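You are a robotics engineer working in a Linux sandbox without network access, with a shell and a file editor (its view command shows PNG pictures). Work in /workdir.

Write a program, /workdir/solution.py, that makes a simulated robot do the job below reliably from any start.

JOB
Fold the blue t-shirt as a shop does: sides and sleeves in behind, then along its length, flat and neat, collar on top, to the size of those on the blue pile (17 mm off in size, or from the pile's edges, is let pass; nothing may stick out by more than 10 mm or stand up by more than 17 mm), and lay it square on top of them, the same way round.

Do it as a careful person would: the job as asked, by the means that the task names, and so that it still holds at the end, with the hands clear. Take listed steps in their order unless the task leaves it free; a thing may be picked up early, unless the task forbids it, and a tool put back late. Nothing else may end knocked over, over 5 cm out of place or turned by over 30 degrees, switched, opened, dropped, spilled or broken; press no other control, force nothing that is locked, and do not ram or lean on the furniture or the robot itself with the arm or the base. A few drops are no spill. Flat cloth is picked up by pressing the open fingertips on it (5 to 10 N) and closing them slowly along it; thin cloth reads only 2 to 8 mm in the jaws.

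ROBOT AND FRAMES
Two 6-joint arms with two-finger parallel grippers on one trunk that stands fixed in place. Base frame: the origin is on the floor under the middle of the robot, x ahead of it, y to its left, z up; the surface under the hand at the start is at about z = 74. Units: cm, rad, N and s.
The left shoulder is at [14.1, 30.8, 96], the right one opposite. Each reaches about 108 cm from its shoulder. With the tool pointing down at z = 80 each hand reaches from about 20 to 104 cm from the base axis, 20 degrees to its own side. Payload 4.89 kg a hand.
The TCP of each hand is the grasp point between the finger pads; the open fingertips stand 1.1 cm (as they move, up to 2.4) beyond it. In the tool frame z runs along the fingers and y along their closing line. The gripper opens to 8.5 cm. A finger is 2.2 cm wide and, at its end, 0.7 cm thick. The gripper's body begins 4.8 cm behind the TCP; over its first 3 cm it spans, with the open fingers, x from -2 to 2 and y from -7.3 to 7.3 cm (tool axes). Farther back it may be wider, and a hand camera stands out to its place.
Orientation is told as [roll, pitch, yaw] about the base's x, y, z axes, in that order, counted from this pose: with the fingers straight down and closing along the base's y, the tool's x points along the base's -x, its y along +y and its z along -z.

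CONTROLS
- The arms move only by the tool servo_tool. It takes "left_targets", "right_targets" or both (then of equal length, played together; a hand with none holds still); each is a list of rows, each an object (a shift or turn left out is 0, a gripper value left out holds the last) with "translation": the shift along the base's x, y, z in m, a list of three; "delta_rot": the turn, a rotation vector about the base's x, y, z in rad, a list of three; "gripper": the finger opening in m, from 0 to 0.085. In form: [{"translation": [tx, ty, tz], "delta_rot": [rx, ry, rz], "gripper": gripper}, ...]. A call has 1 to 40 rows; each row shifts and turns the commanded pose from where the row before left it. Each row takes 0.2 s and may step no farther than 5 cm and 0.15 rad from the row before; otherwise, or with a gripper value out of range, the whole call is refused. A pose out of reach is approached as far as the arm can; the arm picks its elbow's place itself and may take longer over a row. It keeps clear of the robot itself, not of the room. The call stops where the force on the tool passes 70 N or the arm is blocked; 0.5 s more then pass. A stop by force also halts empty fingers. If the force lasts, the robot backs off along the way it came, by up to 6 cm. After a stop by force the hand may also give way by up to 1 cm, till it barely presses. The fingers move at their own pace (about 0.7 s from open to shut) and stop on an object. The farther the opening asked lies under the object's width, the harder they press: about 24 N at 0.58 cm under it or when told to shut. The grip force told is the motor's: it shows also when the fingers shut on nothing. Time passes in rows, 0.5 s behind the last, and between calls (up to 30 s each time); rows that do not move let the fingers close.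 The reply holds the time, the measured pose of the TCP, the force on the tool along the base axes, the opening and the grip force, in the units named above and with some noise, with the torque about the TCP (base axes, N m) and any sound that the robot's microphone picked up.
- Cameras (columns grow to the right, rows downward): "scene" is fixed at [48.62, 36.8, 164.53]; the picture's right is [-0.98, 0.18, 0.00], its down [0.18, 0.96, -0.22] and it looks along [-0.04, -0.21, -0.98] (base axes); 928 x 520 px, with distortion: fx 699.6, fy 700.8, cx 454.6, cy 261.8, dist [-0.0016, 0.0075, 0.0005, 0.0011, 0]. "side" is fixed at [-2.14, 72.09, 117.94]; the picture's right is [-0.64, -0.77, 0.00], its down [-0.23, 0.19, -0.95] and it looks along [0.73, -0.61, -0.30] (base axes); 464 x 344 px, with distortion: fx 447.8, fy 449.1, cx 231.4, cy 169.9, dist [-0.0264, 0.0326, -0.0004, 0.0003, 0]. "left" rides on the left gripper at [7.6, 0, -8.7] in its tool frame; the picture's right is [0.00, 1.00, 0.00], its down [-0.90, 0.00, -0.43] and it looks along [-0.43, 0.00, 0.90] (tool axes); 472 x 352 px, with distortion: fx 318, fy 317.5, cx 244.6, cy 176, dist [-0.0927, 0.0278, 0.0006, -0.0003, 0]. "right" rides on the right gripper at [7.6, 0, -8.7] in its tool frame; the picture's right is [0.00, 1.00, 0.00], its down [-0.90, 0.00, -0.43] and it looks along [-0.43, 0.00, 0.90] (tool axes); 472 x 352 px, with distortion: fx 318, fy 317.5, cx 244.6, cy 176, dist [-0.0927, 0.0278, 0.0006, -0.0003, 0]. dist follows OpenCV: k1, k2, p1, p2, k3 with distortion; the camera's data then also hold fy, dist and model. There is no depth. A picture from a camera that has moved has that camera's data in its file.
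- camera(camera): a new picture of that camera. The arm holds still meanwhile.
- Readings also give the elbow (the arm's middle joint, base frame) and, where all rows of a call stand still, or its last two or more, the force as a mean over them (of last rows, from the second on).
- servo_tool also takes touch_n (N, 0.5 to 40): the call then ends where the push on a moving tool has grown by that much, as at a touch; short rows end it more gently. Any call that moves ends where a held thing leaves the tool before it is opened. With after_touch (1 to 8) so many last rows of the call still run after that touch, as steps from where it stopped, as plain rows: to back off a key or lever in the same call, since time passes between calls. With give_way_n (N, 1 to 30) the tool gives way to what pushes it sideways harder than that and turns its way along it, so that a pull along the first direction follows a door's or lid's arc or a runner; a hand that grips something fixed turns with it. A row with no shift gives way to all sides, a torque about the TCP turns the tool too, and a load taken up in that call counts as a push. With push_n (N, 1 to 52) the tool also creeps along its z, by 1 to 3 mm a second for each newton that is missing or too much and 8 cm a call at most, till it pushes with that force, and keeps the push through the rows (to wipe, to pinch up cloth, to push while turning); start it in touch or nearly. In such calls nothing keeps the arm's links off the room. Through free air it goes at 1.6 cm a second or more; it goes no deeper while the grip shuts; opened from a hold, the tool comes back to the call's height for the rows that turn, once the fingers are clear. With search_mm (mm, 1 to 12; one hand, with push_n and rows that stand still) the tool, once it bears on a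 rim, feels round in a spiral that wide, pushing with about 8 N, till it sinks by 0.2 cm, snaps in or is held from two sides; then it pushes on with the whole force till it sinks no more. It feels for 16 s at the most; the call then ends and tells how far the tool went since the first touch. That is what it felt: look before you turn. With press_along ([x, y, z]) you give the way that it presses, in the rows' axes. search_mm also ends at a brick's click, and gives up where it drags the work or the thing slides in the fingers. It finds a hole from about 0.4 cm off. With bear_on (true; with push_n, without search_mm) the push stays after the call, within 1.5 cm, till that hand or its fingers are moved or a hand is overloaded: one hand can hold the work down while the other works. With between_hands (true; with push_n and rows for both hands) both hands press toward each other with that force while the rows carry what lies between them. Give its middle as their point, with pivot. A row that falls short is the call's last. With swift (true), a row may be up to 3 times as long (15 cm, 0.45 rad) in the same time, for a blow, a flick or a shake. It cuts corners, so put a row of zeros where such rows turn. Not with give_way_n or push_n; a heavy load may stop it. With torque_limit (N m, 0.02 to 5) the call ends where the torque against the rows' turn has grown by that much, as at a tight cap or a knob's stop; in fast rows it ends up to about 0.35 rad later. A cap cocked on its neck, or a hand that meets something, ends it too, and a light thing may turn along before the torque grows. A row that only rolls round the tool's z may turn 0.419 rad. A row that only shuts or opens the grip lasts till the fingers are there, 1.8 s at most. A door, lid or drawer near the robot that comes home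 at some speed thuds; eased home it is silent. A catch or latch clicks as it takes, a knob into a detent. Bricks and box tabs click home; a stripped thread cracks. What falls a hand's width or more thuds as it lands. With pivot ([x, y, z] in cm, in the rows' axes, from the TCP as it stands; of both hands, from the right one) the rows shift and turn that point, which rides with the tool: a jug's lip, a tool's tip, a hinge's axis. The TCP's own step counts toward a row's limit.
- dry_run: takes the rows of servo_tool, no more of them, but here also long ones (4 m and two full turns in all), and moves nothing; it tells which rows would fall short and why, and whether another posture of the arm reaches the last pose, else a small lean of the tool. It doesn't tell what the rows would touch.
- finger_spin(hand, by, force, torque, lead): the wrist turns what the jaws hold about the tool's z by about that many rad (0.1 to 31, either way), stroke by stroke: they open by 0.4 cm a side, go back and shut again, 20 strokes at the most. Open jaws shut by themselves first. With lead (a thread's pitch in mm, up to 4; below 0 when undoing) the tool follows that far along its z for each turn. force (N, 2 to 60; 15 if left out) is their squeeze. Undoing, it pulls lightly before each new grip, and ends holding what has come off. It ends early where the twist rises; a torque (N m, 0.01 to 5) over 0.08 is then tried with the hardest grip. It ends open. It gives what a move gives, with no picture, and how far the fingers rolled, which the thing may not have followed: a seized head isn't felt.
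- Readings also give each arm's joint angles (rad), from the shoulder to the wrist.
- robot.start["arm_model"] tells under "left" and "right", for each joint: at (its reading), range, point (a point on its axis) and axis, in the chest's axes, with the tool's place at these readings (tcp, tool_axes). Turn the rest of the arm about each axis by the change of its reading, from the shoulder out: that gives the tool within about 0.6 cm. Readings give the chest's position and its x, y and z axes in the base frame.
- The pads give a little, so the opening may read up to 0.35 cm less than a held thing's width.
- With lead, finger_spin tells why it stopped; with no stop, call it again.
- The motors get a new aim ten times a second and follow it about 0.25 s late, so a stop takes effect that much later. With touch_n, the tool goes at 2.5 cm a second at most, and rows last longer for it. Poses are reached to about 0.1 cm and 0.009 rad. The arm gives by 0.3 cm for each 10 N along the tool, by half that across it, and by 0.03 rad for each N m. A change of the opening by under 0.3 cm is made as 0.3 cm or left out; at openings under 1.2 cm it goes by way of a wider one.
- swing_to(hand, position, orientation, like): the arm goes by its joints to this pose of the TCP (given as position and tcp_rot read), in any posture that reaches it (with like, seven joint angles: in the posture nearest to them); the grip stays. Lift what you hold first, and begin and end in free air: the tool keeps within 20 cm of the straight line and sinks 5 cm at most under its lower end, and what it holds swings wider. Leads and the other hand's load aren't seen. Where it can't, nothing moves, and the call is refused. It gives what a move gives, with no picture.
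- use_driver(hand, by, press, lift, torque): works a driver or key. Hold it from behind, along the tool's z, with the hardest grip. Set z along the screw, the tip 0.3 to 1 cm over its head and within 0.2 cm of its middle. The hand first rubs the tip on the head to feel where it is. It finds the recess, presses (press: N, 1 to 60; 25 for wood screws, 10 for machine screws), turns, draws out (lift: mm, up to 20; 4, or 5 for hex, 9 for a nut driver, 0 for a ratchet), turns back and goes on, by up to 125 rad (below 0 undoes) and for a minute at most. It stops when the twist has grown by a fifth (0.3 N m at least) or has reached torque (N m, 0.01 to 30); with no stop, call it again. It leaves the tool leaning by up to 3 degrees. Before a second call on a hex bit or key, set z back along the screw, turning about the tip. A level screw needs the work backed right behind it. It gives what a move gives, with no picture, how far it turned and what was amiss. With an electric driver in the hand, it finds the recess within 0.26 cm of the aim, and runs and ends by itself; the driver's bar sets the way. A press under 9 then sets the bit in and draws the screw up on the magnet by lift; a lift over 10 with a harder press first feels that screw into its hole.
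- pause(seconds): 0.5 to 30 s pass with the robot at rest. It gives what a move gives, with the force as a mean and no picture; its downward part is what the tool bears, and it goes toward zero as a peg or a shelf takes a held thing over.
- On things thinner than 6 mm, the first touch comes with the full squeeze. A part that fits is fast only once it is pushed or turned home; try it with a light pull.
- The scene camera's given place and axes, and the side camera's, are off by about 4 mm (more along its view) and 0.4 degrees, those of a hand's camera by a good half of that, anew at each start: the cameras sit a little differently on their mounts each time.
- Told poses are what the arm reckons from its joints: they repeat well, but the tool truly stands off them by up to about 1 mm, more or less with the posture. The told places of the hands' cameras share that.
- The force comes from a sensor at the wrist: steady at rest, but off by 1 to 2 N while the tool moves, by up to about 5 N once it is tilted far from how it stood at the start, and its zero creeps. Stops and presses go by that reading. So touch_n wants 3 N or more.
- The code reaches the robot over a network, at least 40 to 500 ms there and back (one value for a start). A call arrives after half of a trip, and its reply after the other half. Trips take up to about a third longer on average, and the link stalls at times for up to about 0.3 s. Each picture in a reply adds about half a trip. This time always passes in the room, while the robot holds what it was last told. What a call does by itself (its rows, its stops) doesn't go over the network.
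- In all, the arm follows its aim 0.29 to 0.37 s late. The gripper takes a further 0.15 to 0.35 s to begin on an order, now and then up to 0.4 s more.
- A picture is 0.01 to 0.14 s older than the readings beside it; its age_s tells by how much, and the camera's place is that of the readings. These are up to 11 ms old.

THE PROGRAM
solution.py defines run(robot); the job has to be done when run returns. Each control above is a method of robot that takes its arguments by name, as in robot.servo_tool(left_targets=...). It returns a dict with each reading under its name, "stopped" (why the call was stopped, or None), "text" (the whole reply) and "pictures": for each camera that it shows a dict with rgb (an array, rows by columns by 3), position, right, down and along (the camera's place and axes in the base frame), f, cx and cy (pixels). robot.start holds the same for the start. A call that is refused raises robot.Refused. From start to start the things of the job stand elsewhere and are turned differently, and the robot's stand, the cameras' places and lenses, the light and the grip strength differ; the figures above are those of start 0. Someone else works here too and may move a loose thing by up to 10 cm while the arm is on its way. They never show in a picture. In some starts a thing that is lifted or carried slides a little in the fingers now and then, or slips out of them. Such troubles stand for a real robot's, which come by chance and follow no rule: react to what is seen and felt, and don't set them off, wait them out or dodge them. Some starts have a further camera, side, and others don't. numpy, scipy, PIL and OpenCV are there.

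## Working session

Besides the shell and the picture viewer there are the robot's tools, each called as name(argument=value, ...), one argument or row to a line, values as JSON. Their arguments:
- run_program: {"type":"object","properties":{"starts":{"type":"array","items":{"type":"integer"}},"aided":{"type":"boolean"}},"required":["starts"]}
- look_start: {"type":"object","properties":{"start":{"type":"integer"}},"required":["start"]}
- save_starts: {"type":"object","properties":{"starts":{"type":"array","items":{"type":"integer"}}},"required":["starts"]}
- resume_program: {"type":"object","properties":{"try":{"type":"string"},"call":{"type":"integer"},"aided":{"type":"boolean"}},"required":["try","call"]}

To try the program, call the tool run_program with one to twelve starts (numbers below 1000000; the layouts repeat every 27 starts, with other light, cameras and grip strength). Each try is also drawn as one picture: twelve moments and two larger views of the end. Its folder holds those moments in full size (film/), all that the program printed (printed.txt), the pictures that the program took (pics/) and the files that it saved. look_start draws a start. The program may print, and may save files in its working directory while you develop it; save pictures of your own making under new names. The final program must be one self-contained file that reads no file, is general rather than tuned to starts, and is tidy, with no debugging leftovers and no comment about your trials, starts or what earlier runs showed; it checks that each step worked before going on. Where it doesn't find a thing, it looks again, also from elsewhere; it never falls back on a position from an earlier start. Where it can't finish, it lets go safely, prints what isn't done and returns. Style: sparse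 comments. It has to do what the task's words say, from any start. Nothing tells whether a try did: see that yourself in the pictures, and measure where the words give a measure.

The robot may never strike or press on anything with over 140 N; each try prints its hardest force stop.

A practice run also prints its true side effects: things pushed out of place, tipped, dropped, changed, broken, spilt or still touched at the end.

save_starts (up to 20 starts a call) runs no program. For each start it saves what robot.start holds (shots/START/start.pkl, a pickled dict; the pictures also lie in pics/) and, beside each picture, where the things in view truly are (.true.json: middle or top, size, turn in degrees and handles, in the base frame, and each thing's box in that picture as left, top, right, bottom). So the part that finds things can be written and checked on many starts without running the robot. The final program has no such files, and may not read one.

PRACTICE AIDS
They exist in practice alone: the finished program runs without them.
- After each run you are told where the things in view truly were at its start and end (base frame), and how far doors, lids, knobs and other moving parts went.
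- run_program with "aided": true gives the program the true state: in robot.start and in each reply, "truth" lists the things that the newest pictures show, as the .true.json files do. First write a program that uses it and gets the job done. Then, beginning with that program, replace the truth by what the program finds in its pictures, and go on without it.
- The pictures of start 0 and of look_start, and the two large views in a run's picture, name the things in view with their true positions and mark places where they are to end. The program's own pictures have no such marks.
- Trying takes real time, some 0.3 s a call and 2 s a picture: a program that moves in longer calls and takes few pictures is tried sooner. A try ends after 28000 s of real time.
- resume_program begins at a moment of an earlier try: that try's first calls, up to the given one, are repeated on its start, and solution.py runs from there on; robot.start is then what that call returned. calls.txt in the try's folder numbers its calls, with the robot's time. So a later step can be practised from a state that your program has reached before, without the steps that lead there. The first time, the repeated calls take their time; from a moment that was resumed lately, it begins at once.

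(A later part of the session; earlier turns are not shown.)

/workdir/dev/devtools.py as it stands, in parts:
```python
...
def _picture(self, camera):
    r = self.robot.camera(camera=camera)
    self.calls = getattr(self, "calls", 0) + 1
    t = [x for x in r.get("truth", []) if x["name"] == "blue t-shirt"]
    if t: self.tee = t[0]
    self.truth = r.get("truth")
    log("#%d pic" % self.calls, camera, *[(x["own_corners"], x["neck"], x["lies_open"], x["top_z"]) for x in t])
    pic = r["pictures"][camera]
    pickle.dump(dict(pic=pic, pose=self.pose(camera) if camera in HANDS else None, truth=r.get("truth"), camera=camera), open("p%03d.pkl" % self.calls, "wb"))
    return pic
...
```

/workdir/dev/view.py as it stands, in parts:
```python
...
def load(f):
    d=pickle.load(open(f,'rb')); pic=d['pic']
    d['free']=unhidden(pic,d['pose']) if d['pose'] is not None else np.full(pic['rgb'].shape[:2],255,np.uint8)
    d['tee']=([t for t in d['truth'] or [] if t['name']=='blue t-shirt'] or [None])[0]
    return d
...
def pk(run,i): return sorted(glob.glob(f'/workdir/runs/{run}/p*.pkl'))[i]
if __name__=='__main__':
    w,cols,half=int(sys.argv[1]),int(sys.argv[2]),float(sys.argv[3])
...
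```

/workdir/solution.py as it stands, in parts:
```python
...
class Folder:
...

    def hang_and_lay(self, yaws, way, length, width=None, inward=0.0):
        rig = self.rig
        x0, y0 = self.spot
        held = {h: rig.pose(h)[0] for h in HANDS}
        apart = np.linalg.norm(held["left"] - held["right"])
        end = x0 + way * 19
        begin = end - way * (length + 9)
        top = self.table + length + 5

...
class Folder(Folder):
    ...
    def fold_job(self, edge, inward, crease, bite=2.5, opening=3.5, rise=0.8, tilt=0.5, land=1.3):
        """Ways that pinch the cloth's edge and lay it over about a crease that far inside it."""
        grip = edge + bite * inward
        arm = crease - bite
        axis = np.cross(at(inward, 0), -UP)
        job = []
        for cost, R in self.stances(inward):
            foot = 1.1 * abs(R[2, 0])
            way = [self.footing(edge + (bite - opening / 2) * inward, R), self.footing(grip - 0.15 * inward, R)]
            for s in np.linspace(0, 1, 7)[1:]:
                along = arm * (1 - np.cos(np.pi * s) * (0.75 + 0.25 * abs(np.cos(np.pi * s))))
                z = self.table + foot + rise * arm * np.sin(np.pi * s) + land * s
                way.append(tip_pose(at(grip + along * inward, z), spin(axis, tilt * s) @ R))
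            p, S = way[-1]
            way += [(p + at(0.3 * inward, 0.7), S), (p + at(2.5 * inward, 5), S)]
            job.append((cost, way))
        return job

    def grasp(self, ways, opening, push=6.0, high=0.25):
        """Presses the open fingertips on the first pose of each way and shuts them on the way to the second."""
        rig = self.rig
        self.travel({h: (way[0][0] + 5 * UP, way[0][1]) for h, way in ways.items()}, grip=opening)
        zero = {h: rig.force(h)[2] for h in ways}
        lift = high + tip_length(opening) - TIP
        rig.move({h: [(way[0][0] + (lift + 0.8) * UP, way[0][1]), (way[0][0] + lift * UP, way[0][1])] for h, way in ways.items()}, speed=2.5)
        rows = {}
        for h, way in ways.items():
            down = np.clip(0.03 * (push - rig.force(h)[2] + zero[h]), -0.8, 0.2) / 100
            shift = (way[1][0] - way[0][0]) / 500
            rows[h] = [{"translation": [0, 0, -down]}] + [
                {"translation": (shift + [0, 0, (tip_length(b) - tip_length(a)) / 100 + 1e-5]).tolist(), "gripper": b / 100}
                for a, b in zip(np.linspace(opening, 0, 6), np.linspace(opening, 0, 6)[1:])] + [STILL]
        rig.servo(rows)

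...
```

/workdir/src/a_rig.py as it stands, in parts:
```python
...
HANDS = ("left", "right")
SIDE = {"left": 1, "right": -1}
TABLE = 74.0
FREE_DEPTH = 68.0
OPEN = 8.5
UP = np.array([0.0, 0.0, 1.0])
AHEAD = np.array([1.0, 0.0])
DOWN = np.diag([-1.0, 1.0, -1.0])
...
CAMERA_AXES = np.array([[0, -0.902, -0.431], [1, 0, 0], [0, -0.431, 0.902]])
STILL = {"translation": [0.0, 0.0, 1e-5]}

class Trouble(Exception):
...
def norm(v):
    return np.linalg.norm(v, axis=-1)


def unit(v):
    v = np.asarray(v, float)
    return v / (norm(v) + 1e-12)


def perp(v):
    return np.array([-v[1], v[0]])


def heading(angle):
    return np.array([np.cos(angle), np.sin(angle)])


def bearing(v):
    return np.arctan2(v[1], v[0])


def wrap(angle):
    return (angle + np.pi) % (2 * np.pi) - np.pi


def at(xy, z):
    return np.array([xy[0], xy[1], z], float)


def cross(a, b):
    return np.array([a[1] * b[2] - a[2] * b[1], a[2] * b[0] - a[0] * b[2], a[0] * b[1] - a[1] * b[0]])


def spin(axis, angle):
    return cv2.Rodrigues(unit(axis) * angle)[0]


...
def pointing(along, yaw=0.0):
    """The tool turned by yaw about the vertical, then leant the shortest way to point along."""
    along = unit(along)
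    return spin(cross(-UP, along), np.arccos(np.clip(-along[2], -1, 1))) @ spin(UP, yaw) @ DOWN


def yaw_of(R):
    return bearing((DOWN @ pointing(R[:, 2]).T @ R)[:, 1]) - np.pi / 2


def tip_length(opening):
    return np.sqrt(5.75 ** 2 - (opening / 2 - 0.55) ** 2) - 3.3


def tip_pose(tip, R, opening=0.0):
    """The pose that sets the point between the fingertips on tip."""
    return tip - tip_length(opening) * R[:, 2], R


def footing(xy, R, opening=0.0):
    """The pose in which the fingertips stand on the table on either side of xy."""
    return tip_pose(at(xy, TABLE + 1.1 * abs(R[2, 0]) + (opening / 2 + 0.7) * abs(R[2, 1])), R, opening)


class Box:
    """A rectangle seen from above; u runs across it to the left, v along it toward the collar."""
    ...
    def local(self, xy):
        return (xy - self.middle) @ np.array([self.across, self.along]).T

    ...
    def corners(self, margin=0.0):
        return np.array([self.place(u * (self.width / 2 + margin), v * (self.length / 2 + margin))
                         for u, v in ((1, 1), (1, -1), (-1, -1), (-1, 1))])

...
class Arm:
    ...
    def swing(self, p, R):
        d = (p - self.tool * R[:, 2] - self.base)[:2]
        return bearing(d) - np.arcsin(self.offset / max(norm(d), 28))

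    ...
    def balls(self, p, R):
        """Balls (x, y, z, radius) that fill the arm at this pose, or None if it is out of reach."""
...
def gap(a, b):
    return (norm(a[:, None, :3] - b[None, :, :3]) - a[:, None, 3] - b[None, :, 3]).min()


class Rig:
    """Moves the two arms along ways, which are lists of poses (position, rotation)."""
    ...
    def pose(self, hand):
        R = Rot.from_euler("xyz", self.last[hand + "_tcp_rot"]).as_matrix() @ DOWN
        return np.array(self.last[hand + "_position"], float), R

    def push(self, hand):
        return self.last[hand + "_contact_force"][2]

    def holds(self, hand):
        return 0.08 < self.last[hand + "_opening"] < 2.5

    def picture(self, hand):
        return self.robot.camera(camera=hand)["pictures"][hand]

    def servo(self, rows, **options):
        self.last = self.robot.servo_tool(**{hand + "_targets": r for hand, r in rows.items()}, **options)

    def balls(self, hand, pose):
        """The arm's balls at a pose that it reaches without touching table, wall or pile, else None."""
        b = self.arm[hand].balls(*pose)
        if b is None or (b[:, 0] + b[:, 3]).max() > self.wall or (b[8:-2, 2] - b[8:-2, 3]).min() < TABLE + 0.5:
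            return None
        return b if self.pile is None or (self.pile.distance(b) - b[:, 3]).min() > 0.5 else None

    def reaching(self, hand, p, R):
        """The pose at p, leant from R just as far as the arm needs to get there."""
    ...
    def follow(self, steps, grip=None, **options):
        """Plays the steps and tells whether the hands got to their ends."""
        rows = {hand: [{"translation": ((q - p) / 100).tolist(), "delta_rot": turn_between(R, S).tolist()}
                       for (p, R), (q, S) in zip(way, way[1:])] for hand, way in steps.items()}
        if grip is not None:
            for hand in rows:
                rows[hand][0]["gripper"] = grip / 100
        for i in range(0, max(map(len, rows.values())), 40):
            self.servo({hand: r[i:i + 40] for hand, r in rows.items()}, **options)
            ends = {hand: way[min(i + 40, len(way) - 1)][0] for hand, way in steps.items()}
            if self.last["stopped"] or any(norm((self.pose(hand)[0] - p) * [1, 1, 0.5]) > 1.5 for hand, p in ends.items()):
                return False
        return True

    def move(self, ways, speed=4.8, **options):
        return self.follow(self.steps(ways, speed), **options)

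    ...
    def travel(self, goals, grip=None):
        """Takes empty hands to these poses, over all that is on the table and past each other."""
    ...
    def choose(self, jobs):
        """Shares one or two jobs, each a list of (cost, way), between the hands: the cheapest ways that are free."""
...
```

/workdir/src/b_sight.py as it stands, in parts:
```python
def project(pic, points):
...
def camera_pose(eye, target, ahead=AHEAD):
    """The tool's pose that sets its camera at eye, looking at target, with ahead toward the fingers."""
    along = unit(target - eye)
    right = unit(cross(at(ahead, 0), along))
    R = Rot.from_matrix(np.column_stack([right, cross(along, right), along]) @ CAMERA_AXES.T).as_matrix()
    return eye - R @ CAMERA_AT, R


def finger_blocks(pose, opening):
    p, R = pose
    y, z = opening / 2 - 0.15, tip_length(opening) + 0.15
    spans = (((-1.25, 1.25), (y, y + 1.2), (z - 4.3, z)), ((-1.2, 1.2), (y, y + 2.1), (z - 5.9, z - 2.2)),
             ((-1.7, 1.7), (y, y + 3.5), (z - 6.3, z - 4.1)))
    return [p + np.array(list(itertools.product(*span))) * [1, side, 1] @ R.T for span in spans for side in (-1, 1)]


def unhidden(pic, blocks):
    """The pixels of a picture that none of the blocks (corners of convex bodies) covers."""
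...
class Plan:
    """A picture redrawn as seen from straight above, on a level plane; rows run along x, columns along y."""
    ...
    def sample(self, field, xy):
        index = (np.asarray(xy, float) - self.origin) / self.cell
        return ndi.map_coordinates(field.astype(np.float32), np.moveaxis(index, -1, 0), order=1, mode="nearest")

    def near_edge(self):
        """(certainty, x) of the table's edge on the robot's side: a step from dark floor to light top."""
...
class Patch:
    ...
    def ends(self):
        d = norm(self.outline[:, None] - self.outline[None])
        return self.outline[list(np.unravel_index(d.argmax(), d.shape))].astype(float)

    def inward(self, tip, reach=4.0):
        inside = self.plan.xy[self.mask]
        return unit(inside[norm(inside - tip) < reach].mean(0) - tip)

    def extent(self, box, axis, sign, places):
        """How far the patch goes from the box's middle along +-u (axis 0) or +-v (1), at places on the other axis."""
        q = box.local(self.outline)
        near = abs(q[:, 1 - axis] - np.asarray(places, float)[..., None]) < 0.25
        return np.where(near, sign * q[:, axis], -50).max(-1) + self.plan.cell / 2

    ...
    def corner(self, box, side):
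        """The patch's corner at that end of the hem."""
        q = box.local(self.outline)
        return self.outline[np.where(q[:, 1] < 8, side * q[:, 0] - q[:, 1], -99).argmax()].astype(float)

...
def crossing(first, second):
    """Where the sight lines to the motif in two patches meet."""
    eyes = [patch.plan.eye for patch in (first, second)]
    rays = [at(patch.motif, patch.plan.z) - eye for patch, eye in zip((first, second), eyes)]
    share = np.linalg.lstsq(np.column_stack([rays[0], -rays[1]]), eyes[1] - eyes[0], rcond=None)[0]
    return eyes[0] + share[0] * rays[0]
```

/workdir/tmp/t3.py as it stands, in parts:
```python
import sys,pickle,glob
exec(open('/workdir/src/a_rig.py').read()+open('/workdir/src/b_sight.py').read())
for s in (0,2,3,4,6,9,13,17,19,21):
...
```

```bash
cd /workdir/src; cat > c_job.py <<'E'


SHIRT_LENGTH = 42.5
DIP = True
SIDE_ALLOWANCE = 0.1
LENGTH_ALLOWANCE = 1.2
LENGTH_FOLD = dict(bite=2.7, opening=4.0, tilt=0.8, land=2.2)
CROSSING = 8.0
LAG = 0.8


class Moved(Trouble):
    pass


def stances(across, twists=(0.0,)):
    """(cost, R) for tools that close about along across, upright or leant about that line."""
    for twist, lean, half in itertools.product(twists, np.arange(-4, 5), (0, np.pi)):
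        yaw = wrap(bearing(across) - np.pi / 2 + twist + half)
        yield abs(twist) + 0.25 * abs(lean) + 0.08 * abs(yaw), spin(UP, yaw) @ DOWN @ spin([0, 1, 0], 0.16 * lean)


def pinch_job(xy, inward, opening, twists):
    """Ways that pinch the cloth at xy and lift it."""
    job = []
    for cost, R in stances(inward, twists):
        p, _ = footing(xy, R)
        job.append((cost, [footing(xy, R, opening), (p, R), (p + 7 * UP, R)]))
    return job


def fold_job(edge, inward, crease, drift=0.0, bite=2.5, opening=3.5, tilt=0.5, land=1.3):
    """Ways that pinch the cloth's edge and lay it over about a crease that far inside it."""
    grip, arm = edge + bite * inward, crease - bite
    axis = cross(at(inward, 0), -UP)
    job = []
    for (cost, R), less in itertools.product(stances(inward), (0, 0.3, 0.6)):
        way = [footing(grip - opening / 2 * inward, R, opening), footing(grip - 0.15 * inward, R)]
        for s in np.linspace(0, 1, 7)[1:]:
            along = arm * (1 - np.cos(np.pi * s) * (0.75 + 0.25 * abs(np.cos(np.pi * s))))
            z = TABLE + 1.1 * abs(R[2, 0]) + 0.8 * arm * np.sin(np.pi * s) + land * s
            way.append(tip_pose(at(grip + along * inward + min(2 * s, 1) * drift, z), spin(axis, (tilt - less) * s) @ R))
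        p, S = way[-1]
        way += [(p + at(0.3 * inward, 0.7), S), (p + at(1.0 * inward, 1.0) - 4.5 * S[:, 2], S)]
        job.append((cost + 2 * less, way))
    return job


def lies_flat(patch, shirt):
    shoulders = patch.extent(shirt, 1, 1, [-12, -7.5, -4, 4, 7.5, 12]) / SHIRT_LENGTH
    sleeves = [patch.extent(shirt, 0, side, np.arange(26, 34)).max() for side in (1, -1)]
    log("flat?", shirt.width, shirt.length, shoulders, np.array(sleeves), patch.area)  #D
    return (patch.motif is None and shirt.width > 0.715 * SHIRT_LENGTH and min(sleeves) > 0.46 * SHIRT_LENGTH
            and (shoulders > [0.885, 0.925, 0.965, 0.965, 0.925, 0.885]).all())


class Folder:
    def __init__(self, robot):
        self.rig = Rig(robot)
        self.edge = self.pile = self.spot = self.seen_at = None

    # Looking

    def plan(self, hand, middle, z, hide_pile=True, **size):
        rig = self.rig
        pic = rig.picture(hand)
        blocks = finger_blocks(rig.pose(hand), rig.last[hand + "_opening"])
        if hide_pile and self.pile:
            blocks.append(np.array([at(xy, h) for xy in self.pile.corners(1.2) for h in (TABLE, self.pile.top)]))
        return Plan(pic, unhidden(pic, blocks), middle, z, **size)

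    def viewpoint(self, hand, target, height, ahead=AHEAD):
        """(how far it stands back, pose) of the nearest view from above that the hand can take."""
        home = unit(self.rig.arm[hand].base[:2] - target)
        for back in sorted(np.arange(-20, 70, 2.0), key=abs):
            p, R = camera_pose(at(target + back * home, TABLE + height), at(target + 0.12 * height * ahead, TABLE), ahead)
            if all(self.rig.balls(hand, (p + d * at(-home, 1), R)) is not None for d in (-1, 1)):
                return abs(back), (p, R)
        return np.inf, self.rig.home(hand)

    def look(self, target, height, z, ahead=AHEAD, **options):
        """Looks down on a place with one hand while the other keeps out of the way."""
        views = {hand: self.viewpoint(hand, target, height, ahead) for hand in HANDS}
        hand = min(HANDS, key=lambda h: views[h][0] - 0.1 * SIDE[h] * (target[1] + 12))
        other = HANDS[hand == "left"]
        self.rig.travel({hand: views[hand][1], other: self.rig.home(other, target[1])}, grip=OPEN)
        return self.plan(hand, target, z, **options)

    def find(self, guess, height, z, what="shirt", **options):
        """The patch of cloth nearest to guess, looked at again from elsewhere till all of it shows."""
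        for rise, shift in ((0, (0, 0)), (4, (0, 0)), (10, (4, -6)), (16, (-4, 8))):
            patches = self.look(guess + shift, min(height + rise, 72), z, **options).patches()
            if patches:
                patch = min(patches, key=lambda p: norm(p.middle - guess))
                if patch.whole:
                    return patch
                guess = patch.middle
        if not patches:
            raise Trouble(f"the {what} is not to be seen")
        return patch

    def shirt(self, height=62.0, z=0.4, **options):
        patch = self.find(self.seen_at, height, TABLE + z, **options)
        self.seen_at = patch.middle
        return patch

    def survey(self):
        """Finds the table's near edge, the pile and the loose shirt."""
        things, edges = [], []
        for out, left, right in ((0, 50, -10), (34, 50, -10), (22, 85, 20), (22, 5, -60)):
            x = max(38.0, self.edge + out) if self.edge else 38.0 + out / 2
            places = {"left": np.array([x, left]), "right": np.array([x, right])}
            self.rig.travel({hand: self.viewpoint(hand, places[hand], 62.0)[1] for hand in HANDS}, grip=OPEN)
            for hand in HANDS:
                pic = self.rig.picture(hand)
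                free = unhidden(pic, finger_blocks(self.rig.pose(hand), OPEN))
                edges.append(Plan(pic, free, places[hand] + [12, 0], TABLE, half=48, cell=0.4).near_edge())
                things += Plan(pic, free, places[hand] + [12, 0], TABLE + 4, half=56, cell=0.3).patches()
            log("survey", np.array(edges), [(np.round(t.middle).tolist(), int(t.area), bool(t.whole), t.motif is not None, round(float(t.squareness), 2)) for t in things])  #D
            if max(edges)[0] > 0.1:
                self.edge = max(edges)[1]
                self.rig.wall = self.edge + FREE_DEPTH
            pile = max((t for t in things if t.motif is not None), key=lambda t: t.squareness + t.whole, default=None)
            loose = [t for t in things if pile and norm(t.middle - pile.middle) > 17]
            if self.edge and loose:
                self.seen_at = max(loose, key=lambda t: t.area).middle
                self.measure_pile(pile.middle)
                y = min(0.0, self.pile.middle[1] - 43)
                clear_of_arms = 18 + np.sqrt(max(29 ** 2 - max(30 - abs(y), 0) ** 2, 16 ** 2))
                self.spot = np.array([max(self.edge + np.interp(self.edge, (34, 44), (5, 2.5)), clear_of_arms), y])
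                log("edge, spot", self.edge, self.spot)  #D
                return
        raise Trouble("the table, the pile and the shirt were not all found")

    def measure_pile(self, guess):
        """Measures the pile's top shirt; its height comes from two views of its motif."""
        def view(target, height, z, **options):
            patch = self.find(target, height, z, "pile", hide_pile=False, **options)
            if patch.motif is None:
                raise Trouble("the pile's top shirt doesn't show")
            return patch

        if self.pile is None:
            aside = self.look(guess + [0, -16], 50.0, TABLE + 5, hide_pile=False).patches()
            above = view(guess, 50.0, TABLE + 5)
            aside = [p for p in aside if p.motif is not None and norm(p.motif - above.motif) < 6]
            if not aside:
                raise Trouble("the pile's height can't be told")
            top = crossing(above, aside[0])[2]
            box = above.box(above.middle - above.motif)
        else:
            top, box = self.pile.top, self.pile
        for _ in range(3):
            patch = view(box.middle, top - TABLE + 34, top - 1, ahead=box.along if box.along[0] > 0 else -box.along)
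            before, box = box, patch.box(patch.middle - patch.motif)
            if norm(box.middle - before.middle) < 3:
                break
        box.top = top
        self.pile = box
        self.rig.pile = Box(box.middle, box.along, box.width + 1.5, box.length + 1.5, top)
        log("pile", box.middle, np.degrees(bearing(box.along)), box.width, box.length, top, box.local(patch.motif))  #D

    def unmoved(self, patch, hand, xy):
        """Tells whether the cloth under the hand still lies as it did in patch."""
        plan = self.plan(hand, xy, patch.plan.z, half=10)
        near = plan.seen & (norm(plan.xy - xy) < 5.5)
        changed = (plan.cloth != (patch.plan.sample(patch.mask, plan.xy) > 0.5))[near]
        log("changed", float(changed.mean()) if changed.size else None, changed.size)  #D
        return changed.sum() <= 0.3 * changed.size

    # Handling

    def grasp(self, ways, opening, patch=None, push=6.0, high=0.25):
        """Presses the open fingertips on the first pose of each way and shuts them on the way to the second."""
        rig = self.rig
        others = {h: rig.home(h, way[0][0][1]) for way in ways.values() for h in HANDS if h not in ways}
        rig.travel({**others, **{h: (way[0][0] + 6 * UP, way[0][1]) for h, way in ways.items()}}, grip=opening)
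        if patch and not all(self.unmoved(patch, h, way[1][0][:2]) for h, way in list(ways.items())[:1]):
            if norm(self.shirt().middle - patch.middle) > 1.2:
                raise Moved("the shirt was moved")
            return self.grasp(ways, opening, None, push, high)
        zero = {h: rig.push(h) for h in ways}
        rig.move({h: [(way[0][0] + (high + d) * UP, way[0][1]) for d in (0.8, 0)] for h, way in ways.items()}, speed=2.5)
        widths = np.linspace(opening, 0, 6)
        rows = {}
        for h, ((p, R), (q, _), *_) in ways.items():
            down = np.clip(0.03 * (push - rig.push(h) + zero[h]), -0.8, 0.2)
            tips = np.linspace(p + tip_length(opening) * R[:, 2], q + tip_length(0) * R[:, 2], 6)
            shifts = np.diff(tips - tip_length(widths)[:, None] * R[:, 2], axis=0) + 1e-3 * UP
            rows[h] = [{"translation": [0, 0, -down / 100]},
                       *({"translation": (d / 100).tolist(), "gripper": w / 100} for d, w in zip(shifts, widths[1:])), STILL]
        rig.servo(rows)
        if all(map(rig.holds, ways)):
            return True
        self.let_go(ways)
        return False

    def let_go(self, hands=HANDS):
        rig = self.rig
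        poses = {h: rig.pose(h) for h in hands}
        rig.move({h: [(p + d * UP, R) for d in (0.1, 0.2, 0.3, 0.4, 6)] for h, (p, R) in poses.items()}, grip=4.0)

    def set_down(self):
        """Lowers what the hands still hold to the table and lets it go."""
        rig = self.rig
        holding = [h for h in HANDS if rig.holds(h)]
        if holding:
            rig.move({h: [(at(p, min(p[2], TABLE + 8)), R)] for h in holding for p, R in [rig.pose(h)]})
            self.let_go(holding)

    def carry(self, ways, speed, **options):
        """Moves hands that hold cloth and checks that they still do."""
        arrived = self.rig.move(ways, speed, **options)
        if not all(map(self.rig.holds, ways)) or not (arrived or "touch_n" in options):
            self.set_down()
            raise Trouble("the shirt slipped from the fingers or the arm was stopped")

    def release(self, ways, opening=3.0):
        """Opens the fingers at the last but one pose of each way and draws them away to the last."""
        self.rig.move({h: [self.rig.pose(h), *[way[-2]] * 4, way[-1]] for h, way in ways.items()}, speed=2.5, grip=opening)

    def stroke(self, jobs, patch, opening=3.5, speed=3.0, high=0.25):
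        ways = self.rig.choose(jobs)
        if ways is None:
            raise Trouble("the hands can't reach the fold")
        if self.grasp(ways, opening, patch, high=high):
            self.carry({h: way[2:-2] for h, way in ways.items()}, speed)
            self.release(ways)

    def slide(self, box, path, turn=0.0, thick=3.0):
        """Presses on cloth with open fingers and slides it, turning it by turn, with its middle along path."""
        rig = self.rig
        shares = np.cumsum(norm(np.diff([box.middle, *path], axis=0)) + 0.1)
        shares /= shares[-1]
        best = np.inf, None, None
        for hand, back, side, start in itertools.product(HANDS, (0, 3, 6), (0, 1), np.arange(-6, 7) * np.pi / 6):
            whole = turn - side * 2 * np.pi * np.sign(turn)
            yaw = rig.arm[hand].swing(at(path[-1], 0), DOWN) + start - whole
            cost = 0.1 * back + 0.4 * abs(whole) + 0.03 * abs(start + whole / -2) - 0.004 * SIDE[hand] * path[-1][1]
            way = []
            for xy, share in zip([box.middle, *path], [0, *shares]):
                p = at(xy - back * heading(bearing(box.along) + whole * share), TABLE + 2.2)
                if cost >= best[0] or abs(yaw + whole * share - rig.arm[hand].swing(p, DOWN)) > 2.8:
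                    break
                p, R = rig.reaching(hand, p, spin(UP, yaw + whole * share) @ DOWN)
                if rig.balls(hand, (p, R)) is None:
                    break
                cost += np.arccos(min(-R[2, 2], 1)) / len(path) + 4 * abs(R[2, 1])
                way.append((p, R))
            if len(way) > len(path) and cost < best[0]:
                best = cost, hand, way
        _, hand, way = best
        if way is None:
            raise Trouble("the shirt can't be slid to its place")
        log("slide", hand, best[0], box.middle, np.array(path[-1]), turn)  #D
        (p, R), other = way[0], HANDS[hand == "left"]
        clear = SIDE[other] * max(SIDE[other] * q[1] for q, _ in way)
        rig.travel({hand: (at(p, TABLE + thick + 2), R), other: rig.home(other, clear)}, grip=OPEN)
        rig.move({hand: [(at(p, TABLE + 0.5), R)]}, speed=0.4, touch_n=3)
        z = rig.pose(hand)[0][2]
        rig.move({hand: [(at(q, z), S) for q, S in way[1:]]}, speed=3.0, push_n=4.0, press_along=[0, 0, -1])
        p, R = rig.pose(hand)
        rig.move({hand: [(p + 9 * UP, R)]})
        self.seen_at = np.array(path[-1])

    # Spreading

    def hang_and_lay(self, way, length, dip=False):
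        """Lifts the shirt with both hands, draws it taut and lays it down with a sweep along way * x."""
        rig = self.rig
        held = {h: rig.pose(h) for h in HANDS}
        line = (held["left"][0] - held["right"][0])[:2]
        yaws = {h: np.clip(wrap(yaw_of(R) + np.pi / 2 - bearing(line)), -2.2, 2.2) for h, (_, R) in held.items()}
        near, y = self.spot
        end = near + (2 if way < 0 else length + 4)
        begin, top = end - way * (length + 9), TABLE + length + 5

        def both(x, z, span, lean=0.0):
            keys = {}
            for h in HANDS:
                for back in np.arange(0, 30):
                    p = np.array([x + back * np.sign(60 - x), y + SIDE[h] * span / 2, z])
                    keys[h] = rig.reaching(h, p, pointing([lean, 0, -1], yaws[h]))
                    if rig.balls(h, keys[h]) is not None:
                        break
            if abs(keys["left"][0][0] - keys["right"][0][0]) > 0.5:
                return both(max((key[0][0] for key in keys.values()), key=lambda k: abs(k - x)), z, span, lean)
            return keys

        def follow(*keys, speed=4.4, **options):
            self.carry({h: [key[h] for key in keys] for h in HANDS}, speed, **options)

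        x = np.clip(near + 18 if dip else begin, 50, 78)
        follow({h: rig.reaching(h, p + 14 * UP, R) for h, (p, R) in held.items()}, both(x, top, norm(line)), speed=4.8)
        follow({h: (at([p[0], y + SIDE[h] * 24], p[2]), R) for h in HANDS for p, R in [rig.pose(h)]}, speed=0.35, touch_n=3.5)
        span = norm(rig.pose("left")[0] - rig.pose("right")[0]) - 0.8
        log("span", span)  #D
        keys = [both(x + 4, top - 5, span), both(begin - 2, top - 25, span, -0.1)] if dip else []
        keys += [both(begin, top, span), both(begin + way * 4, top - 5, span),
                 both(begin + way * (0.55 * length + 4), top - 5 - length / 2, span, -way * 0.2),
                 both(end - way * 4, TABLE + 5, span, -way * 0.5), both(end, TABLE + 3, span, -way * 0.5)]
        follow(*keys)
        rig.servo({h: [dict(STILL, gripper=0.035), STILL, STILL] for h in HANDS})
        rig.move({h: [key] for h, key in both(end + way * 3, TABLE + 9, span, -way * 0.5).items()})
        self.seen_at = self.spot + [SHIRT_LENGTH / 2, 0]

    def lay_by(self, patch, spots, way, length, dip=False):
        twists = (0, 0.3, -0.3, 0.6, -0.6, 0.9, -0.9, 1.25, -1.25, 1.57)
        ways = self.rig.choose([pinch_job(xy, inward, 4.0, twists) for xy, inward in spots])
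        if ways is None:
            middle = Box(patch.middle, AHEAD)
            goal = np.array([max(patch.middle[0], self.spot[0] + 14), self.spot[1]])
            self.slide(middle, [patch.middle + unit(goal - patch.middle) * min(22, norm(goal - patch.middle))], thick=8)
        elif self.grasp(ways, 4.0, patch):
            if way is None:
                line = (ways["left"][1][0] - ways["right"][1][0])[:2]
                body_ahead = perp(line) @ (patch.middle - ways["right"][1][0][:2]) < 0
                way = -1 if body_ahead == (patch.motif is None) else 1
            self.hang_and_lay(way, length, dip and way < 0)

    def spread(self):
        """Lays the shirt out flat on its front; gives its patch and box."""
        for attempt in range(8):
            patch = self.shirt(50.0, 0.8) if attempt == 0 else self.shirt(64.0)
            fit, hem = patch.hem()
            log("spread", attempt, patch.area, fit, patch.motif)  #D
            try:
                if fit > 0.895:
                    shirt = patch.spread(hem)
                    if lies_flat(patch, shirt) and shirt.along[0] > 0.9:
                        return patch, shirt
                    spots = [(patch.corner(hem, side) - 1.9 * side * hem.across + 1.1 * hem.along, hem.along) for side in (1, -1)]
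                    self.lay_by(patch, spots, None, SHIRT_LENGTH - 3.5, DIP)
                else:
                    spots = [(tip + 0.7 * patch.inward(tip), patch.inward(tip)) for tip in patch.ends()]
                    self.lay_by(patch, spots, 1, SHIRT_LENGTH - 4.5)
            except Trouble as trouble:
                log("trouble", str(trouble))  #D
        raise Trouble("the shirt could not be spread")

    # Folding

    def fold_side(self, patch, shirt, side, crease):
        """Folds one side with its sleeve in, about a line that far from the shirt's middle."""
        rows = np.array([0.047, 0.745]) * SHIRT_LENGTH
        for attempt in range(4):
            beyond = patch.extent(shirt, 0, side, rows) - crease
            log("beyond", side, beyond)  #D
            jobs = [fold_job(shirt.place(side * (crease + b), v), -side * shirt.across, b) for v, b in zip(rows, beyond) if b > 3]
            if not jobs:
                return patch
            if attempt < 3:
                self.stroke(jobs, patch)
                self.seen_at = shirt.place(0, SHIRT_LENGTH / 2)
                patch = self.shirt(58.0)
        raise Trouble("a side of the shirt could not be folded in")

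    def fold_sides(self, patch, shirt):
        width = self.pile.width
        patch = self.fold_side(patch, shirt, 1, width / 2 + SIDE_ALLOWANCE)
        rows = np.linspace(0.07, 0.82, 30) * SHIRT_LENGTH
        slope, first = np.polyfit(rows, patch.extent(shirt, 0, 1, rows), 1)
        log("first crease", slope, first)  #D
        shirt = Box(shirt.place(first - width / 2, 0), shirt.along + slope * shirt.across)
        patch = self.fold_side(patch, shirt, -1, width / 2 + SIDE_ALLOWANCE - 0.2)
        return patch, patch.box(shirt.along)

    def fold_length(self, patch, strip):
        """Folds the collar's half over the hem's, which brings the front up."""
        crease = strip.length / 2 - self.pile.length - LENGTH_ALLOWANCE
        for _ in range(3):
            log("strip", strip.middle, np.degrees(bearing(strip.along)), strip.width, strip.length)  #D
            jobs = []
            for side in (1, -1):
                u = side * (strip.width / 2 - 1.8)
                edge = patch.extent(strip, 1, 1, u)
                jobs.append(fold_job(strip.place(u, edge), -strip.along, edge - crease, 0.3 * side * strip.across, **LENGTH_FOLD))
            self.stroke(jobs, patch, LENGTH_FOLD["opening"], speed=4.0, high=0.45)
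            self.seen_at = strip.place(0, crease - self.pile.length / 2)
            patch = self.shirt(42.0, 1.4)
            if patch.motif is not None:
                return patch, self.package(patch)
            strip = patch.box(strip.along)
        raise Trouble("the shirt could not be folded along its length")

    def package(self, patch):
        if patch.motif is None:
            raise Trouble("the folded shirt doesn't show its front")
        box = patch.box(patch.middle - patch.motif)
        log("package", box.middle, np.degrees(bearing(box.along)), box.width, box.length, box.local(patch.motif), patch.squareness)  #D
        return box

    # Stacking

    def drag_job(self, box, bite=3.0, opening=5.0):
        """Ways that pinch the middle of the fold and draw the shirt from behind the pile onto it."""
        pile = self.pile
        grip = box.place(0, bite - box.length / 2)
        end = pile.place(0, bite - box.length / 2 - LAG)
        way_there = unit(end - grip)
        job = []
        for tilt, side in itertools.product((0.35, 0.25, 0.45, 0.55, 0.65), (1, -1)):
            R = pointing(at(np.tan(tilt) * box.along, -1), bearing(box.along) + side * np.pi / 2)
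            tips = [at(grip + 0.5 * way_there, TABLE + 4), at(grip + 3.5 * way_there, pile.top + 3),
                    at(grip + (3.5 + 0.8 * CROSSING) * way_there, pile.top + CROSSING),
                    at(end - 0.55 * CROSSING * way_there, pile.top + CROSSING),
                    at(end - 0.15 * CROSSING * way_there, pile.top + 0.45 * CROSSING), at(end, pile.top + 1.5)]
            for less in (0.0, 0.15, 0.3):
                S = pointing(at(np.tan(min(tilt, 0.35) - less) * pile.along, -1), bearing(pile.along) + side * np.pi / 2)
                way = [footing(grip + (0.5 - opening / 2 * np.cos(tilt)) * box.along, R, opening), footing(grip - 0.3 * box.along, R)]
                way += [tip_pose(tip, R if i < 3 else S) for i, tip in enumerate(tips)]
                p = way[-1][0]
                way += [(p + at(0.45 * pile.along, 0.25), S), (p + at(-1.5 * pile.along, 6), S)]
                job.append((abs(tilt - 0.35) + less + 0.05 * side * bearing(box.along), way))
        return job

    def stage(self, box):
        """The nearest place right behind the pile where the fold of this shirt can be pinched."""
        for space in np.arange(7.5, 12, 0.5):
            place = Box(self.pile.place(0, (self.pile.length + box.length) / 2 + space), self.pile.along, box.width, box.length)
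            if self.rig.choose([self.drag_job(place)]):
                return self.pile.local(place.middle)[1] + 0.5
        raise Trouble("there is no room to draw the shirt onto the pile")

    def bring_behind_pile(self, patch, box):
        """Turns the folded shirt the pile's way round and slides it round the pile to its far side."""
        for attempt in range(5):
            pile = self.pile
            reach = self.stage(box)
            u, v = pile.local(box.middle)
            turn = wrap(bearing(pile.along) - bearing(box.along))
            log("off stage", u, v - reach, turn)  #D
            if abs(u) < 1.2 and abs(turn) < 0.04 and -2 < v - reach < 3 and self.rig.choose([self.drag_job(box)]):
                return patch, box
            angle = np.arctan2(u, v)
            first = np.sign(angle) * max(abs(angle) - np.arccos(min(reach / np.hypot(u, v), 1)), 0)
            path = [pile.place(reach * np.sin(a), reach * np.cos(a)) for a in np.linspace(first, 0, 1 + int(abs(first) / 0.2 + 0.8))]
            if abs(turn) > 0.6:
                path = np.linspace(box.middle, box.middle + unit(path[0] - box.middle) * min(16, norm(path[0] - box.middle)), 5)[1:]
            self.slide(box, list(path), turn)
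            if attempt == 0:
                self.measure_pile(pile.middle)
            patch = self.shirt(42.0, 1.4)
            box = self.package(patch)
        raise Trouble("the folded shirt could not be lined up with the pile")

    def stack(self, patch, box):
        for _ in range(3):
            patch, box = self.bring_behind_pile(patch, box)
            ways = self.rig.choose([self.drag_job(box)])
            if self.grasp(ways, 5.0, patch, push=4.0):
                self.carry({h: way[2:-2] for h, way in ways.items()}, 2.5)
                self.release(ways, 4.5)
                return self.check(box.local(patch.motif))
            patch = self.shirt(42.0, 1.4)
            box = self.package(patch)
        raise Trouble("the folded shirt could not be pinched")

    def check(self, motif):
        pile = self.pile
        patch = self.find(pile.middle, pile.top - TABLE + 36, pile.top + 1.4, hide_pile=False, ahead=pile.along)
        box = self.package(patch)
        log("on pile", pile.local(box.middle), np.degrees(wrap(bearing(box.along) - bearing(pile.along))), pile.local(patch.motif) - motif)  #D

    def work(self):
        self.survey()
        patch, shirt = self.spread()
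        patch, strip = self.fold_sides(patch, shirt)
        patch, box = self.fold_length(patch, strip)
        self.stack(patch, box)


def run(robot):
    folder = Folder(robot)
    try:
        folder.work()
    except (Trouble, robot.Refused) as trouble:
        folder.set_down()
        print("Not done:", trouble)
    folder.rig.travel({hand: folder.rig.home(hand) for hand in HANDS})
E
cat > dev.py <<'E'


import time, pickle, json, traceback
_T0 = time.time()
def log(*a):
    with open("log.txt", "a") as f:
        print("[%4.0f]" % (time.time() - _T0), *[np.round(np.asarray(x, float), 2).tolist() if isinstance(x, (np.ndarray, float, np.floating)) else x for x in a], file=f)
_servo = Rig.servo
def _logged(self, rows, **o):
    _servo(self, rows, **o)
    r = self.last
    self.calls = getattr(self, "calls", 0) + 1
    extra = [l for l in r["text"].split("\n") if l and not l.startswith(("left_", "right_", "chest", "time", "left joints", "right joints"))]
    log("#%d t=%.1f n=%d" % (self.calls, r["time"], len(next(iter(rows.values())))), o or "", *[(h[0], r[h + "_position"], r[h + "_opening"], r[h + "_contact_force"]) for h in rows], *extra)
Rig.servo = _logged
def _picture(self, camera):
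    r = self.robot.camera(camera=camera)
    self.calls = getattr(self, "calls", 0) + 1
    t = [x for x in r.get("truth") or [] if x["name"] == "blue t-shirt"]
    log("#%d pic" % self.calls, camera, *[(x["centre"], x["top_z"]) for x in t])
    pic = r["pictures"][camera]
    if not getattr(self.robot, "mock", 0):
        pickle.dump(dict(pic=pic, pose=self.pose(camera) if camera in HANDS else None, truth=r.get("truth"), camera=camera, by=[f.name for f in traceback.extract_stack()][-7:-1]), open("p%03d.pkl" % self.calls, "wb"))
    return pic
Rig.picture = _picture
E
grep -n "^_ARM" ../dev/devtools.py | cut -d: -f2- >> dev.py; cat >> dev.py <<'E'
_init = Rig.__init__
def _init2(self, robot):
    robot.start.setdefault("arm_model", _ARM)
    robot.start.setdefault("chest position", [0, 0, 96])
    _init(self, robot)
Rig.__init__ = _init2
E
python3 - <<'E' >> dev.py
import pickle,numpy as np
print("_STARTS =",[np.round(np.r_[s['left_position'],s['right_position']],1).tolist() for s in (pickle.load(open(f'/workdir/shots/{n}/start.pkl','rb')) for n in range(27))])
print('''def layout_of(robot):
    return int(norm(np.array(_STARTS) - np.r_[robot.start["left_position"], robot.start["right_position"]]).argmin())
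''')
E
cat > mk.sh <<'E'
#!/bin/bash
# mk.sh [extra.py ...] : dev build;  mk.sh final : clean build
cd /workdir/src
if [ "$1" = final ]; then cat a_rig.py b_sight.py c_job.py | grep -v '#D$' > ../solution.py; else cat a_rig.py b_sight.py c_job.py dev.py "$@" > ../solution.py; fi
python3 -m py_compile ../solution.py && echo built
E
chmod +x mk.sh
cat > mock.py <<'E'
import pickle,json,glob,sys,os,time,numpy as np,cv2
from scipy.spatial.transform import Rotation as Rot
sys.path.insert(0,'/workdir')
import solution as S
EDGE={0:29,1:39,2:54,3:24,4:39,5:34,6:34,7:29,8:29,9:19,10:29,11:34,12:24,13:49,14:19,15:24,16:19,17:34,18:39,19:34,20:34,21:34,22:29,23:39,24:34,25:24,26:44}
HALF=[(15.4,0),(16,24.8),(16.5,25.2),(20,24.7),(23.2,33),(15,37.8),(8.3,40),(5.5,41.4),(3.9,42.7),(0,42)]
FLAT=np.array(HALF+[(-u,v) for u,v in HALF[::-1]])
_d=pickle.load(open('/workdir/runs/006_start4/p002.pkl','rb'))
_P=S.Plan(_d['pic'],S.unhidden(_d['pic'],S.finger_blocks(_d['pose'],8.5)),(63.6,10.2),74.8)
HEAP=min(_P.patches(),key=lambda p:S.norm(p.middle-(63.6,10.2))).outline[::4]-(63.6,10.2)
class Mock:
    mock=1
    class Refused(Exception): pass
    def __init__(s,n):
        s.n=n; s.start=pickle.load(open(f'/workdir/shots/{n}/start.pkl','rb'))
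        T={}
        for f in glob.glob(f'/workdir/shots/{n}/pics/*.true.json'):
            for t in json.load(open(f))['things']: T[(t['name'],tuple(t['centre']))]=t
        truth=list(T.values()); s.r=dict(s.start); s.rig=S.Rig(s); s.t=0; s.warn=[]
        s.pose={h:s.rig.pose(h) for h in S.HANDS}; s.open={h:8.5 for h in S.HANDS}
        t=[t for t in truth if t['name']=='blue t-shirt'][0]
        s.box=S.Box(t['centre'][:2],(1,0)); s.poly=HEAP[:,::-1]; s.motif=None; s.z=74.8
        pile=[t for t in truth if t['name']!='blue t-shirt'] or [dict(centre=[57,76,79],yaw=-80)]
        t=max(pile,key=lambda t:t['centre'][2]); s.pile=S.Box(t['centre'][:2],S.heading(np.radians(t['yaw']+90)),18.3,22.1,80.2)
        s.rig.pile=S.Box(s.pile.middle,s.pile.along,18.9,22.9,80.2); s.rig.wall=EDGE[n%27]+70
        s.pics=dict(s.start['pictures']); s.calls=0; s.minclear=99; s.stage=''
    def reply(s):
        r=dict(s.r); r['stopped']=None; r['text']=''; r['time']=s.t; r['pictures']={}
        for h in S.HANDS:
            r[h+'_position']=np.round(s.pose[h][0],2).tolist(); r[h+'_tcp_rot']=Rot.from_matrix(s.pose[h][1]@S.DOWN).as_euler('xyz').tolist(); r[h+'_opening']=max(s.open[h],0.5)
        return r
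    def servo_tool(s,left_targets=None,right_targets=None,**o):
        s.calls+=1
        rows={h:t for h,t in zip(S.HANDS,(left_targets,right_targets)) if t}
        n=len(next(iter(rows.values()))); assert 1<=n<=40 and all(len(x)==n for x in rows.values())
        if 'touch_n' in o and len(rows)==2: n=min(n,6)
        bad=False
        for i in range(n):
            for h,t in rows.items():
                d=np.array(t[i].get('translation',[0,0,0]))*100; w=np.array(t[i].get('delta_rot',[0,0,0]),float)
                assert np.linalg.norm(d)<=5 and np.linalg.norm(w)<=.15,(d,w)
                if 'gripper' in t[i]: assert 0<=t[i]['gripper']<=0.085; s.open[h]=t[i]['gripper']*100
                s.pose[h]=(s.pose[h][0]+d,Rot.from_rotvec(w).as_matrix()@s.pose[h][1])
            B=[s.rig.balls(h,s.pose[h]) for h in S.HANDS]
            c=-100 if any(b is None for b in B) else S.gap(*B)
            if c>-50: s.minclear=min(s.minclear,c)
            if c<0 and not bad:
                bad=True; s.warn.append((s.stage,s.calls,i,round(float(c),1),[(h[0],np.round(s.pose[h][0]).tolist(),np.round(s.pose[h][1][:,2],2).tolist(),'reach' if s.rig.arm[h].balls(*s.pose[h]) is None else '') for h,b in zip(S.HANDS,B) if c>-50 or b is None]))
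            s.t+=.2
            if 'touch_n' in o and len(rows)==1 and all(s.pose[h][0][2]-S.tip_length(s.open[h])<75 for h in rows): 
                r=s.reply(); r['stopped']='touch'; return r
        s.t+=.8
        return s.reply()
    def camera(s,camera):
        s.calls+=1; s.t+=.4
        pic=dict(s.pics[camera])
        p,R=s.pose[camera]; A=R@S.CAMERA_AXES; pic.update(position=p+R@S.CAMERA_AT,right=A[:,0],down=A[:,1],along=A[:,2])
        im=np.full(pic['rgb'].shape,60,np.uint8)
        def fill(P,z,col):
            P=np.vstack([np.linspace(a,b,12 if len(P)<30 else 2) for a,b in zip(P,np.roll(P,-1,0))]); uv=S.project(pic,np.c_[P,np.full(len(P),z)])
            uv=uv[uv[:,0]>-9000]
            if len(uv): cv2.fillPoly(im,[(uv*16).astype(np.int32)],col,cv2.LINE_AA,4)
        e=EDGE[s.n%27]
        for y in range(-150,130,20):
            for x in range(0,80,20): fill(np.array([[e+x,y],[e+x+20.3,y],[e+x+20.3,y+20.3],[e+x,y+20.3]],float),74,(150,148,135))
        disc=lambda c: np.array([c+3.2*S.heading(a) for a in np.arange(0,6.28,.5)])
        for z in (74.5,76.5,79.2): fill(s.pile.corners(-.2*(z<79)),z,(45,85,150))
        fill(disc(s.pile.place(0,-3.2)),80.2,(230,170,40))
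        fill(s.box.place(s.poly[:,:1],s.poly[:,1:]),s.z,(45,85,150))
        if s.motif is not None: fill(disc(s.box.place(*s.motif)),s.z+1,(230,170,40))
        pic['rgb']=im; r=s.reply(); r['pictures']={camera:pic}; return r
def after(name,fn):
    old=getattr(S.Folder,name)
    def new(f,*a,**k):
        m=f.rig.robot; prev=m.stage; m.stage=name; r=old(f,*a,**k); m.stage=prev
        if fn: fn(f,m,*a,**k)
        return r
    setattr(S.Folder,name,new)
def lay(f,m,way,*a,**k):
    m.z=74.4
    if way>0: m.box=S.Box(f.spot+[7,-6],S.heading(.45)); m.poly=FLAT*[.92,1]
    else: m.box=S.Box(f.spot,(1,0.01)); m.poly=FLAT.copy()
    m.folds=0
def stroke(f,m,*a,**k):
    m.folds+=1
    if m.folds<3:
        m.poly=np.vstack([np.linspace(a,b,6) for a,b in zip(m.poly,np.roll(m.poly,-1,0))]); s=3-2*m.folds; m.poly[:,0]=s*np.minimum(s*m.poly[:,0],9.1)
    else:
        m.box=S.Box(m.box.place(0,8.5),-m.box.along); m.poly=S.Box((0,0),(1,0),18.5,22.6).corners()[:,::-1]; m.motif=(0,-3); m.z=75.4
def slide(f,m,box,path,turn=0,**k):
    m.box=S.Box(m.box.middle+path[-1]-box.middle,S.heading(S.bearing(m.box.along)+turn)); m.slides=getattr(m,'slides',0)+1
def release(f,m,ways,*a,**k):
    if next(iter(ways.values()))[-2][0][2]>82 and len(ways)==1: m.box=m.pile; m.z=81.6
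after('hang_and_lay',lay); after('stroke',stroke); after('slide',slide); after('release',release)
for n in ('grasp','look'): after(n,None)
if __name__=='__main__':
    for n in map(int,sys.argv[1:]):
        os.makedirs(f'/workdir/tmp/mock/{n}',exist_ok=True); os.chdir(f'/workdir/tmp/mock/{n}'); open('log.txt','w')
        m=Mock(n); t0=time.time()
        try: S.run(m)
        except Exception as e:
            import traceback; traceback.print_exc(limit=-3)
        print(n,'t=%.0f'%m.t,'calls',m.calls,'cpu %.0f'%(time.time()-t0),'clear %.1f'%m.minclear,'slides',getattr(m,'slides',0),*m.warn,flush=True)
E
./mk.sh && python3 mock.py 4; cut -c1-200 ../tmp/mock/4/log.txt | grep -v "^\[....\] #"
```

```text
built
4 t=171 calls 80 cpu 3 clear 2.5 slides 2
[   0] survey [[0.3, 38.4], [0.3, 38.4]] [([58.0, 10.0], 134, False, False, 0.72), ([68.0, 47.0], 450, False, True, 0.99), ([62.0, 5.0], 168, False, False, 0.74)]
[   1] pile [68.25, 47.5] -2.05 18.42 22.3 80.21 [-0.0, -3.35]
[   1] edge, spot 38.4 [42.3, 0.0]
[   1] spread 0 332.28 0.0 None
[   1] changed 0.02 2117
[   1] span 27.94
[   1] spread 1 1299.96 0.97 None
[   1] flat? 29.14 42.84 [0.91, 0.95, 1.01, 1.0, 0.95, 0.91] [21.39, 21.39] 1299.96
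[   1] changed 0.01 2151
[   1] span 27.48
[   1] spread 2 1412.2 0.96 None
[   1] flat? 31.61 42.92 [0.92, 0.96, 1.01, 1.01, 0.96, 0.92] [23.18, 23.22] 1412.2
[   1] beyond 1 [6.18, 13.48]
[   1] changed 0.02 2128
[   2] beyond 1 [-0.01, -0.12]
[   2] first crease -0.0 9.24
[   2] beyond -1 [6.42, 13.68]
[   2] changed 0.01 2127
[   2] beyond -1 [0.02, 0.08]
[   2] strip [63.69, 0.2] 0.57 18.4 42.99
[   2] changed 0.0 2165
[   2] package [50.73, 0.07] -180.0 18.6 23.0 [-0.05, -3.15] 1.0
[   2] off stage -48.02 -46.96 3.11
[   2] slide left 1.21 [50.73, 0.07] [64.34, 8.48] 3.11
[   3] pile [68.25, 47.5] -2.06 18.42 22.28 80.21 [0.01, -3.34]
[   3] package [64.48, 8.48] -1.52 18.61 22.88 [-0.0, -3.13] 1.0
[   3] off stage -39.12 -33.44 -0.01
[   3] slide left -0.08 [64.48, 8.48] [99.31, 46.38] -0.01
[   3] package [99.32, 46.38] -1.99 18.62 22.95 [0.05, -2.7] 0.99
[   3] off stage 0.0 -0.02 -0.0
[   3] changed 0.02 2243
[   3] package [68.22, 47.49] -1.87 18.62 22.77 [0.02, -3.11] 1.0
[   3] on pile [-0.01, -0.02] 0.19 [-0.05, -0.44]
```

```bash
cd /workdir
cd src; (python3 mock.py $(seq 0 13) > ../tmp/m1.txt 2>&1 &) ; python3 mock.py $(seq 14 26) > ../tmp/m2.txt 2>&1; sleep 8; cat ../tmp/m1.txt ../tmp/m2.txt | cut -c1-700; grep -c survey ../tmp/mock/*/log.txt | tr '\n' ' '
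```

```text
0 t=174 calls 80 cpu 3 clear 1.7 slides 2
1 t=174 calls 80 cpu 4 clear 2.5 slides 2
Not done: the hands can't reach the fold
2 t=115 calls 56 cpu 3 clear 1.5 slides 0
3 t=168 calls 80 cpu 3 clear 1.7 slides 2 ('look', 32, 6, -100.0, [('r', [36.0, -27.0, 98.0], [0.28, 0.0, -0.96], 'reach')])
4 t=171 calls 80 cpu 3 clear 2.5 slides 2
5 t=176 calls 83 cpu 4 clear 1.4 slides 2
6 t=169 calls 82 cpu 3 clear 2.8 slides 2
7 t=175 calls 80 cpu 4 clear 1.7 slides 2
8 t=174 calls 80 cpu 3 clear 1.7 slides 2
9 t=175 calls 80 cpu 4 clear 1.7 slides 2 ('look', 32, 6, -100.0, [('r', [36.0, -27.0, 98.0], [0.28, 0.0, -0.96], 'reach')])
10 t=175 calls 83 cpu 4 clear 1.7 slides 2
11 t=171 calls 80 cpu 3 clear 1.4 slides 2
12 t=169 calls 80 cpu 4 clear 1.7 slides 2
13 t=180 calls 85 cpu 3 clear 3.7 slides 2
14 t=173 calls 80 cpu 3 clear 1.7 slides 2
Not done: the hands can't reach the fold
15 t=105 calls 52 cpu 3 clear 5.3 slides 0
16 t=172 calls 80 cpu 3 clear 1.7 slides 2
17 t=170 calls 82 cpu 3 clear 2.8 slides 2
18 t=175 calls 83 cpu 4 clear 1.0 slides 2 ('hang_and_lay', 32, 15, -100.0, [('r', [92.0, -14.0, 118.0], [0.4, 0.13, -0.9], 'reach')])
19 t=169 calls 80 cpu 4 clear 1.4 slides 2
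20 t=174 calls 80 cpu 3 clear 1.3 slides 2
21 t=171 calls 82 cpu 3 clear 2.8 slides 2
22 t=169 calls 80 cpu 3 clear 1.7 slides 2
23 t=169 calls 80 cpu 4 clear 1.2 slides 2
24 t=176 calls 83 cpu 4 clear 1.4 slides 2
25 t=168 calls 80 cpu 3 clear 1.7 slides 2
26 t=181 calls 83 cpu 4 clear 1.7 slides 2
../tmp/mock/0/log.txt:1 ../tmp/mock/1/log.txt:1 ../tmp/mock/10/log.txt:2 ../tmp/mock/11/log.txt:1 ../tmp/mock/12/log.txt:1 ../tmp/mock/13/log.txt:1 ../tmp/mock/14/log.txt:1 ../tmp/mock/15/log.txt:1 ../tmp/mock/16/log.txt:1 ../tmp/mock/17/log.txt:1 ../tmp/mock/18/log.txt:2 ../tmp/mock/19/log.txt:1 ../tmp/mock/2/log.txt:2 ../tmp/mock/20/log.txt:1 ../tmp/mock/21/log.txt:1 ../tmp/mock/22/log.txt:1 ../tmp/mock/23/log.txt:1 ../tmp/mock/24/log.txt:2 ../tmp/mock/25/log.txt:1 ../tmp/mock/26/log.txt:1 ../tmp/mock/3/log.txt:1 ../tmp/mock/4/log.txt:1 ../tmp/mock/5/log.txt:2 ../tmp/mock/6/log.txt:1 ../tmp/mock/7/log.txt:1 ../tmp/mock/8/log.txt:1 ../tmp/mock/9/log.txt:1 
```

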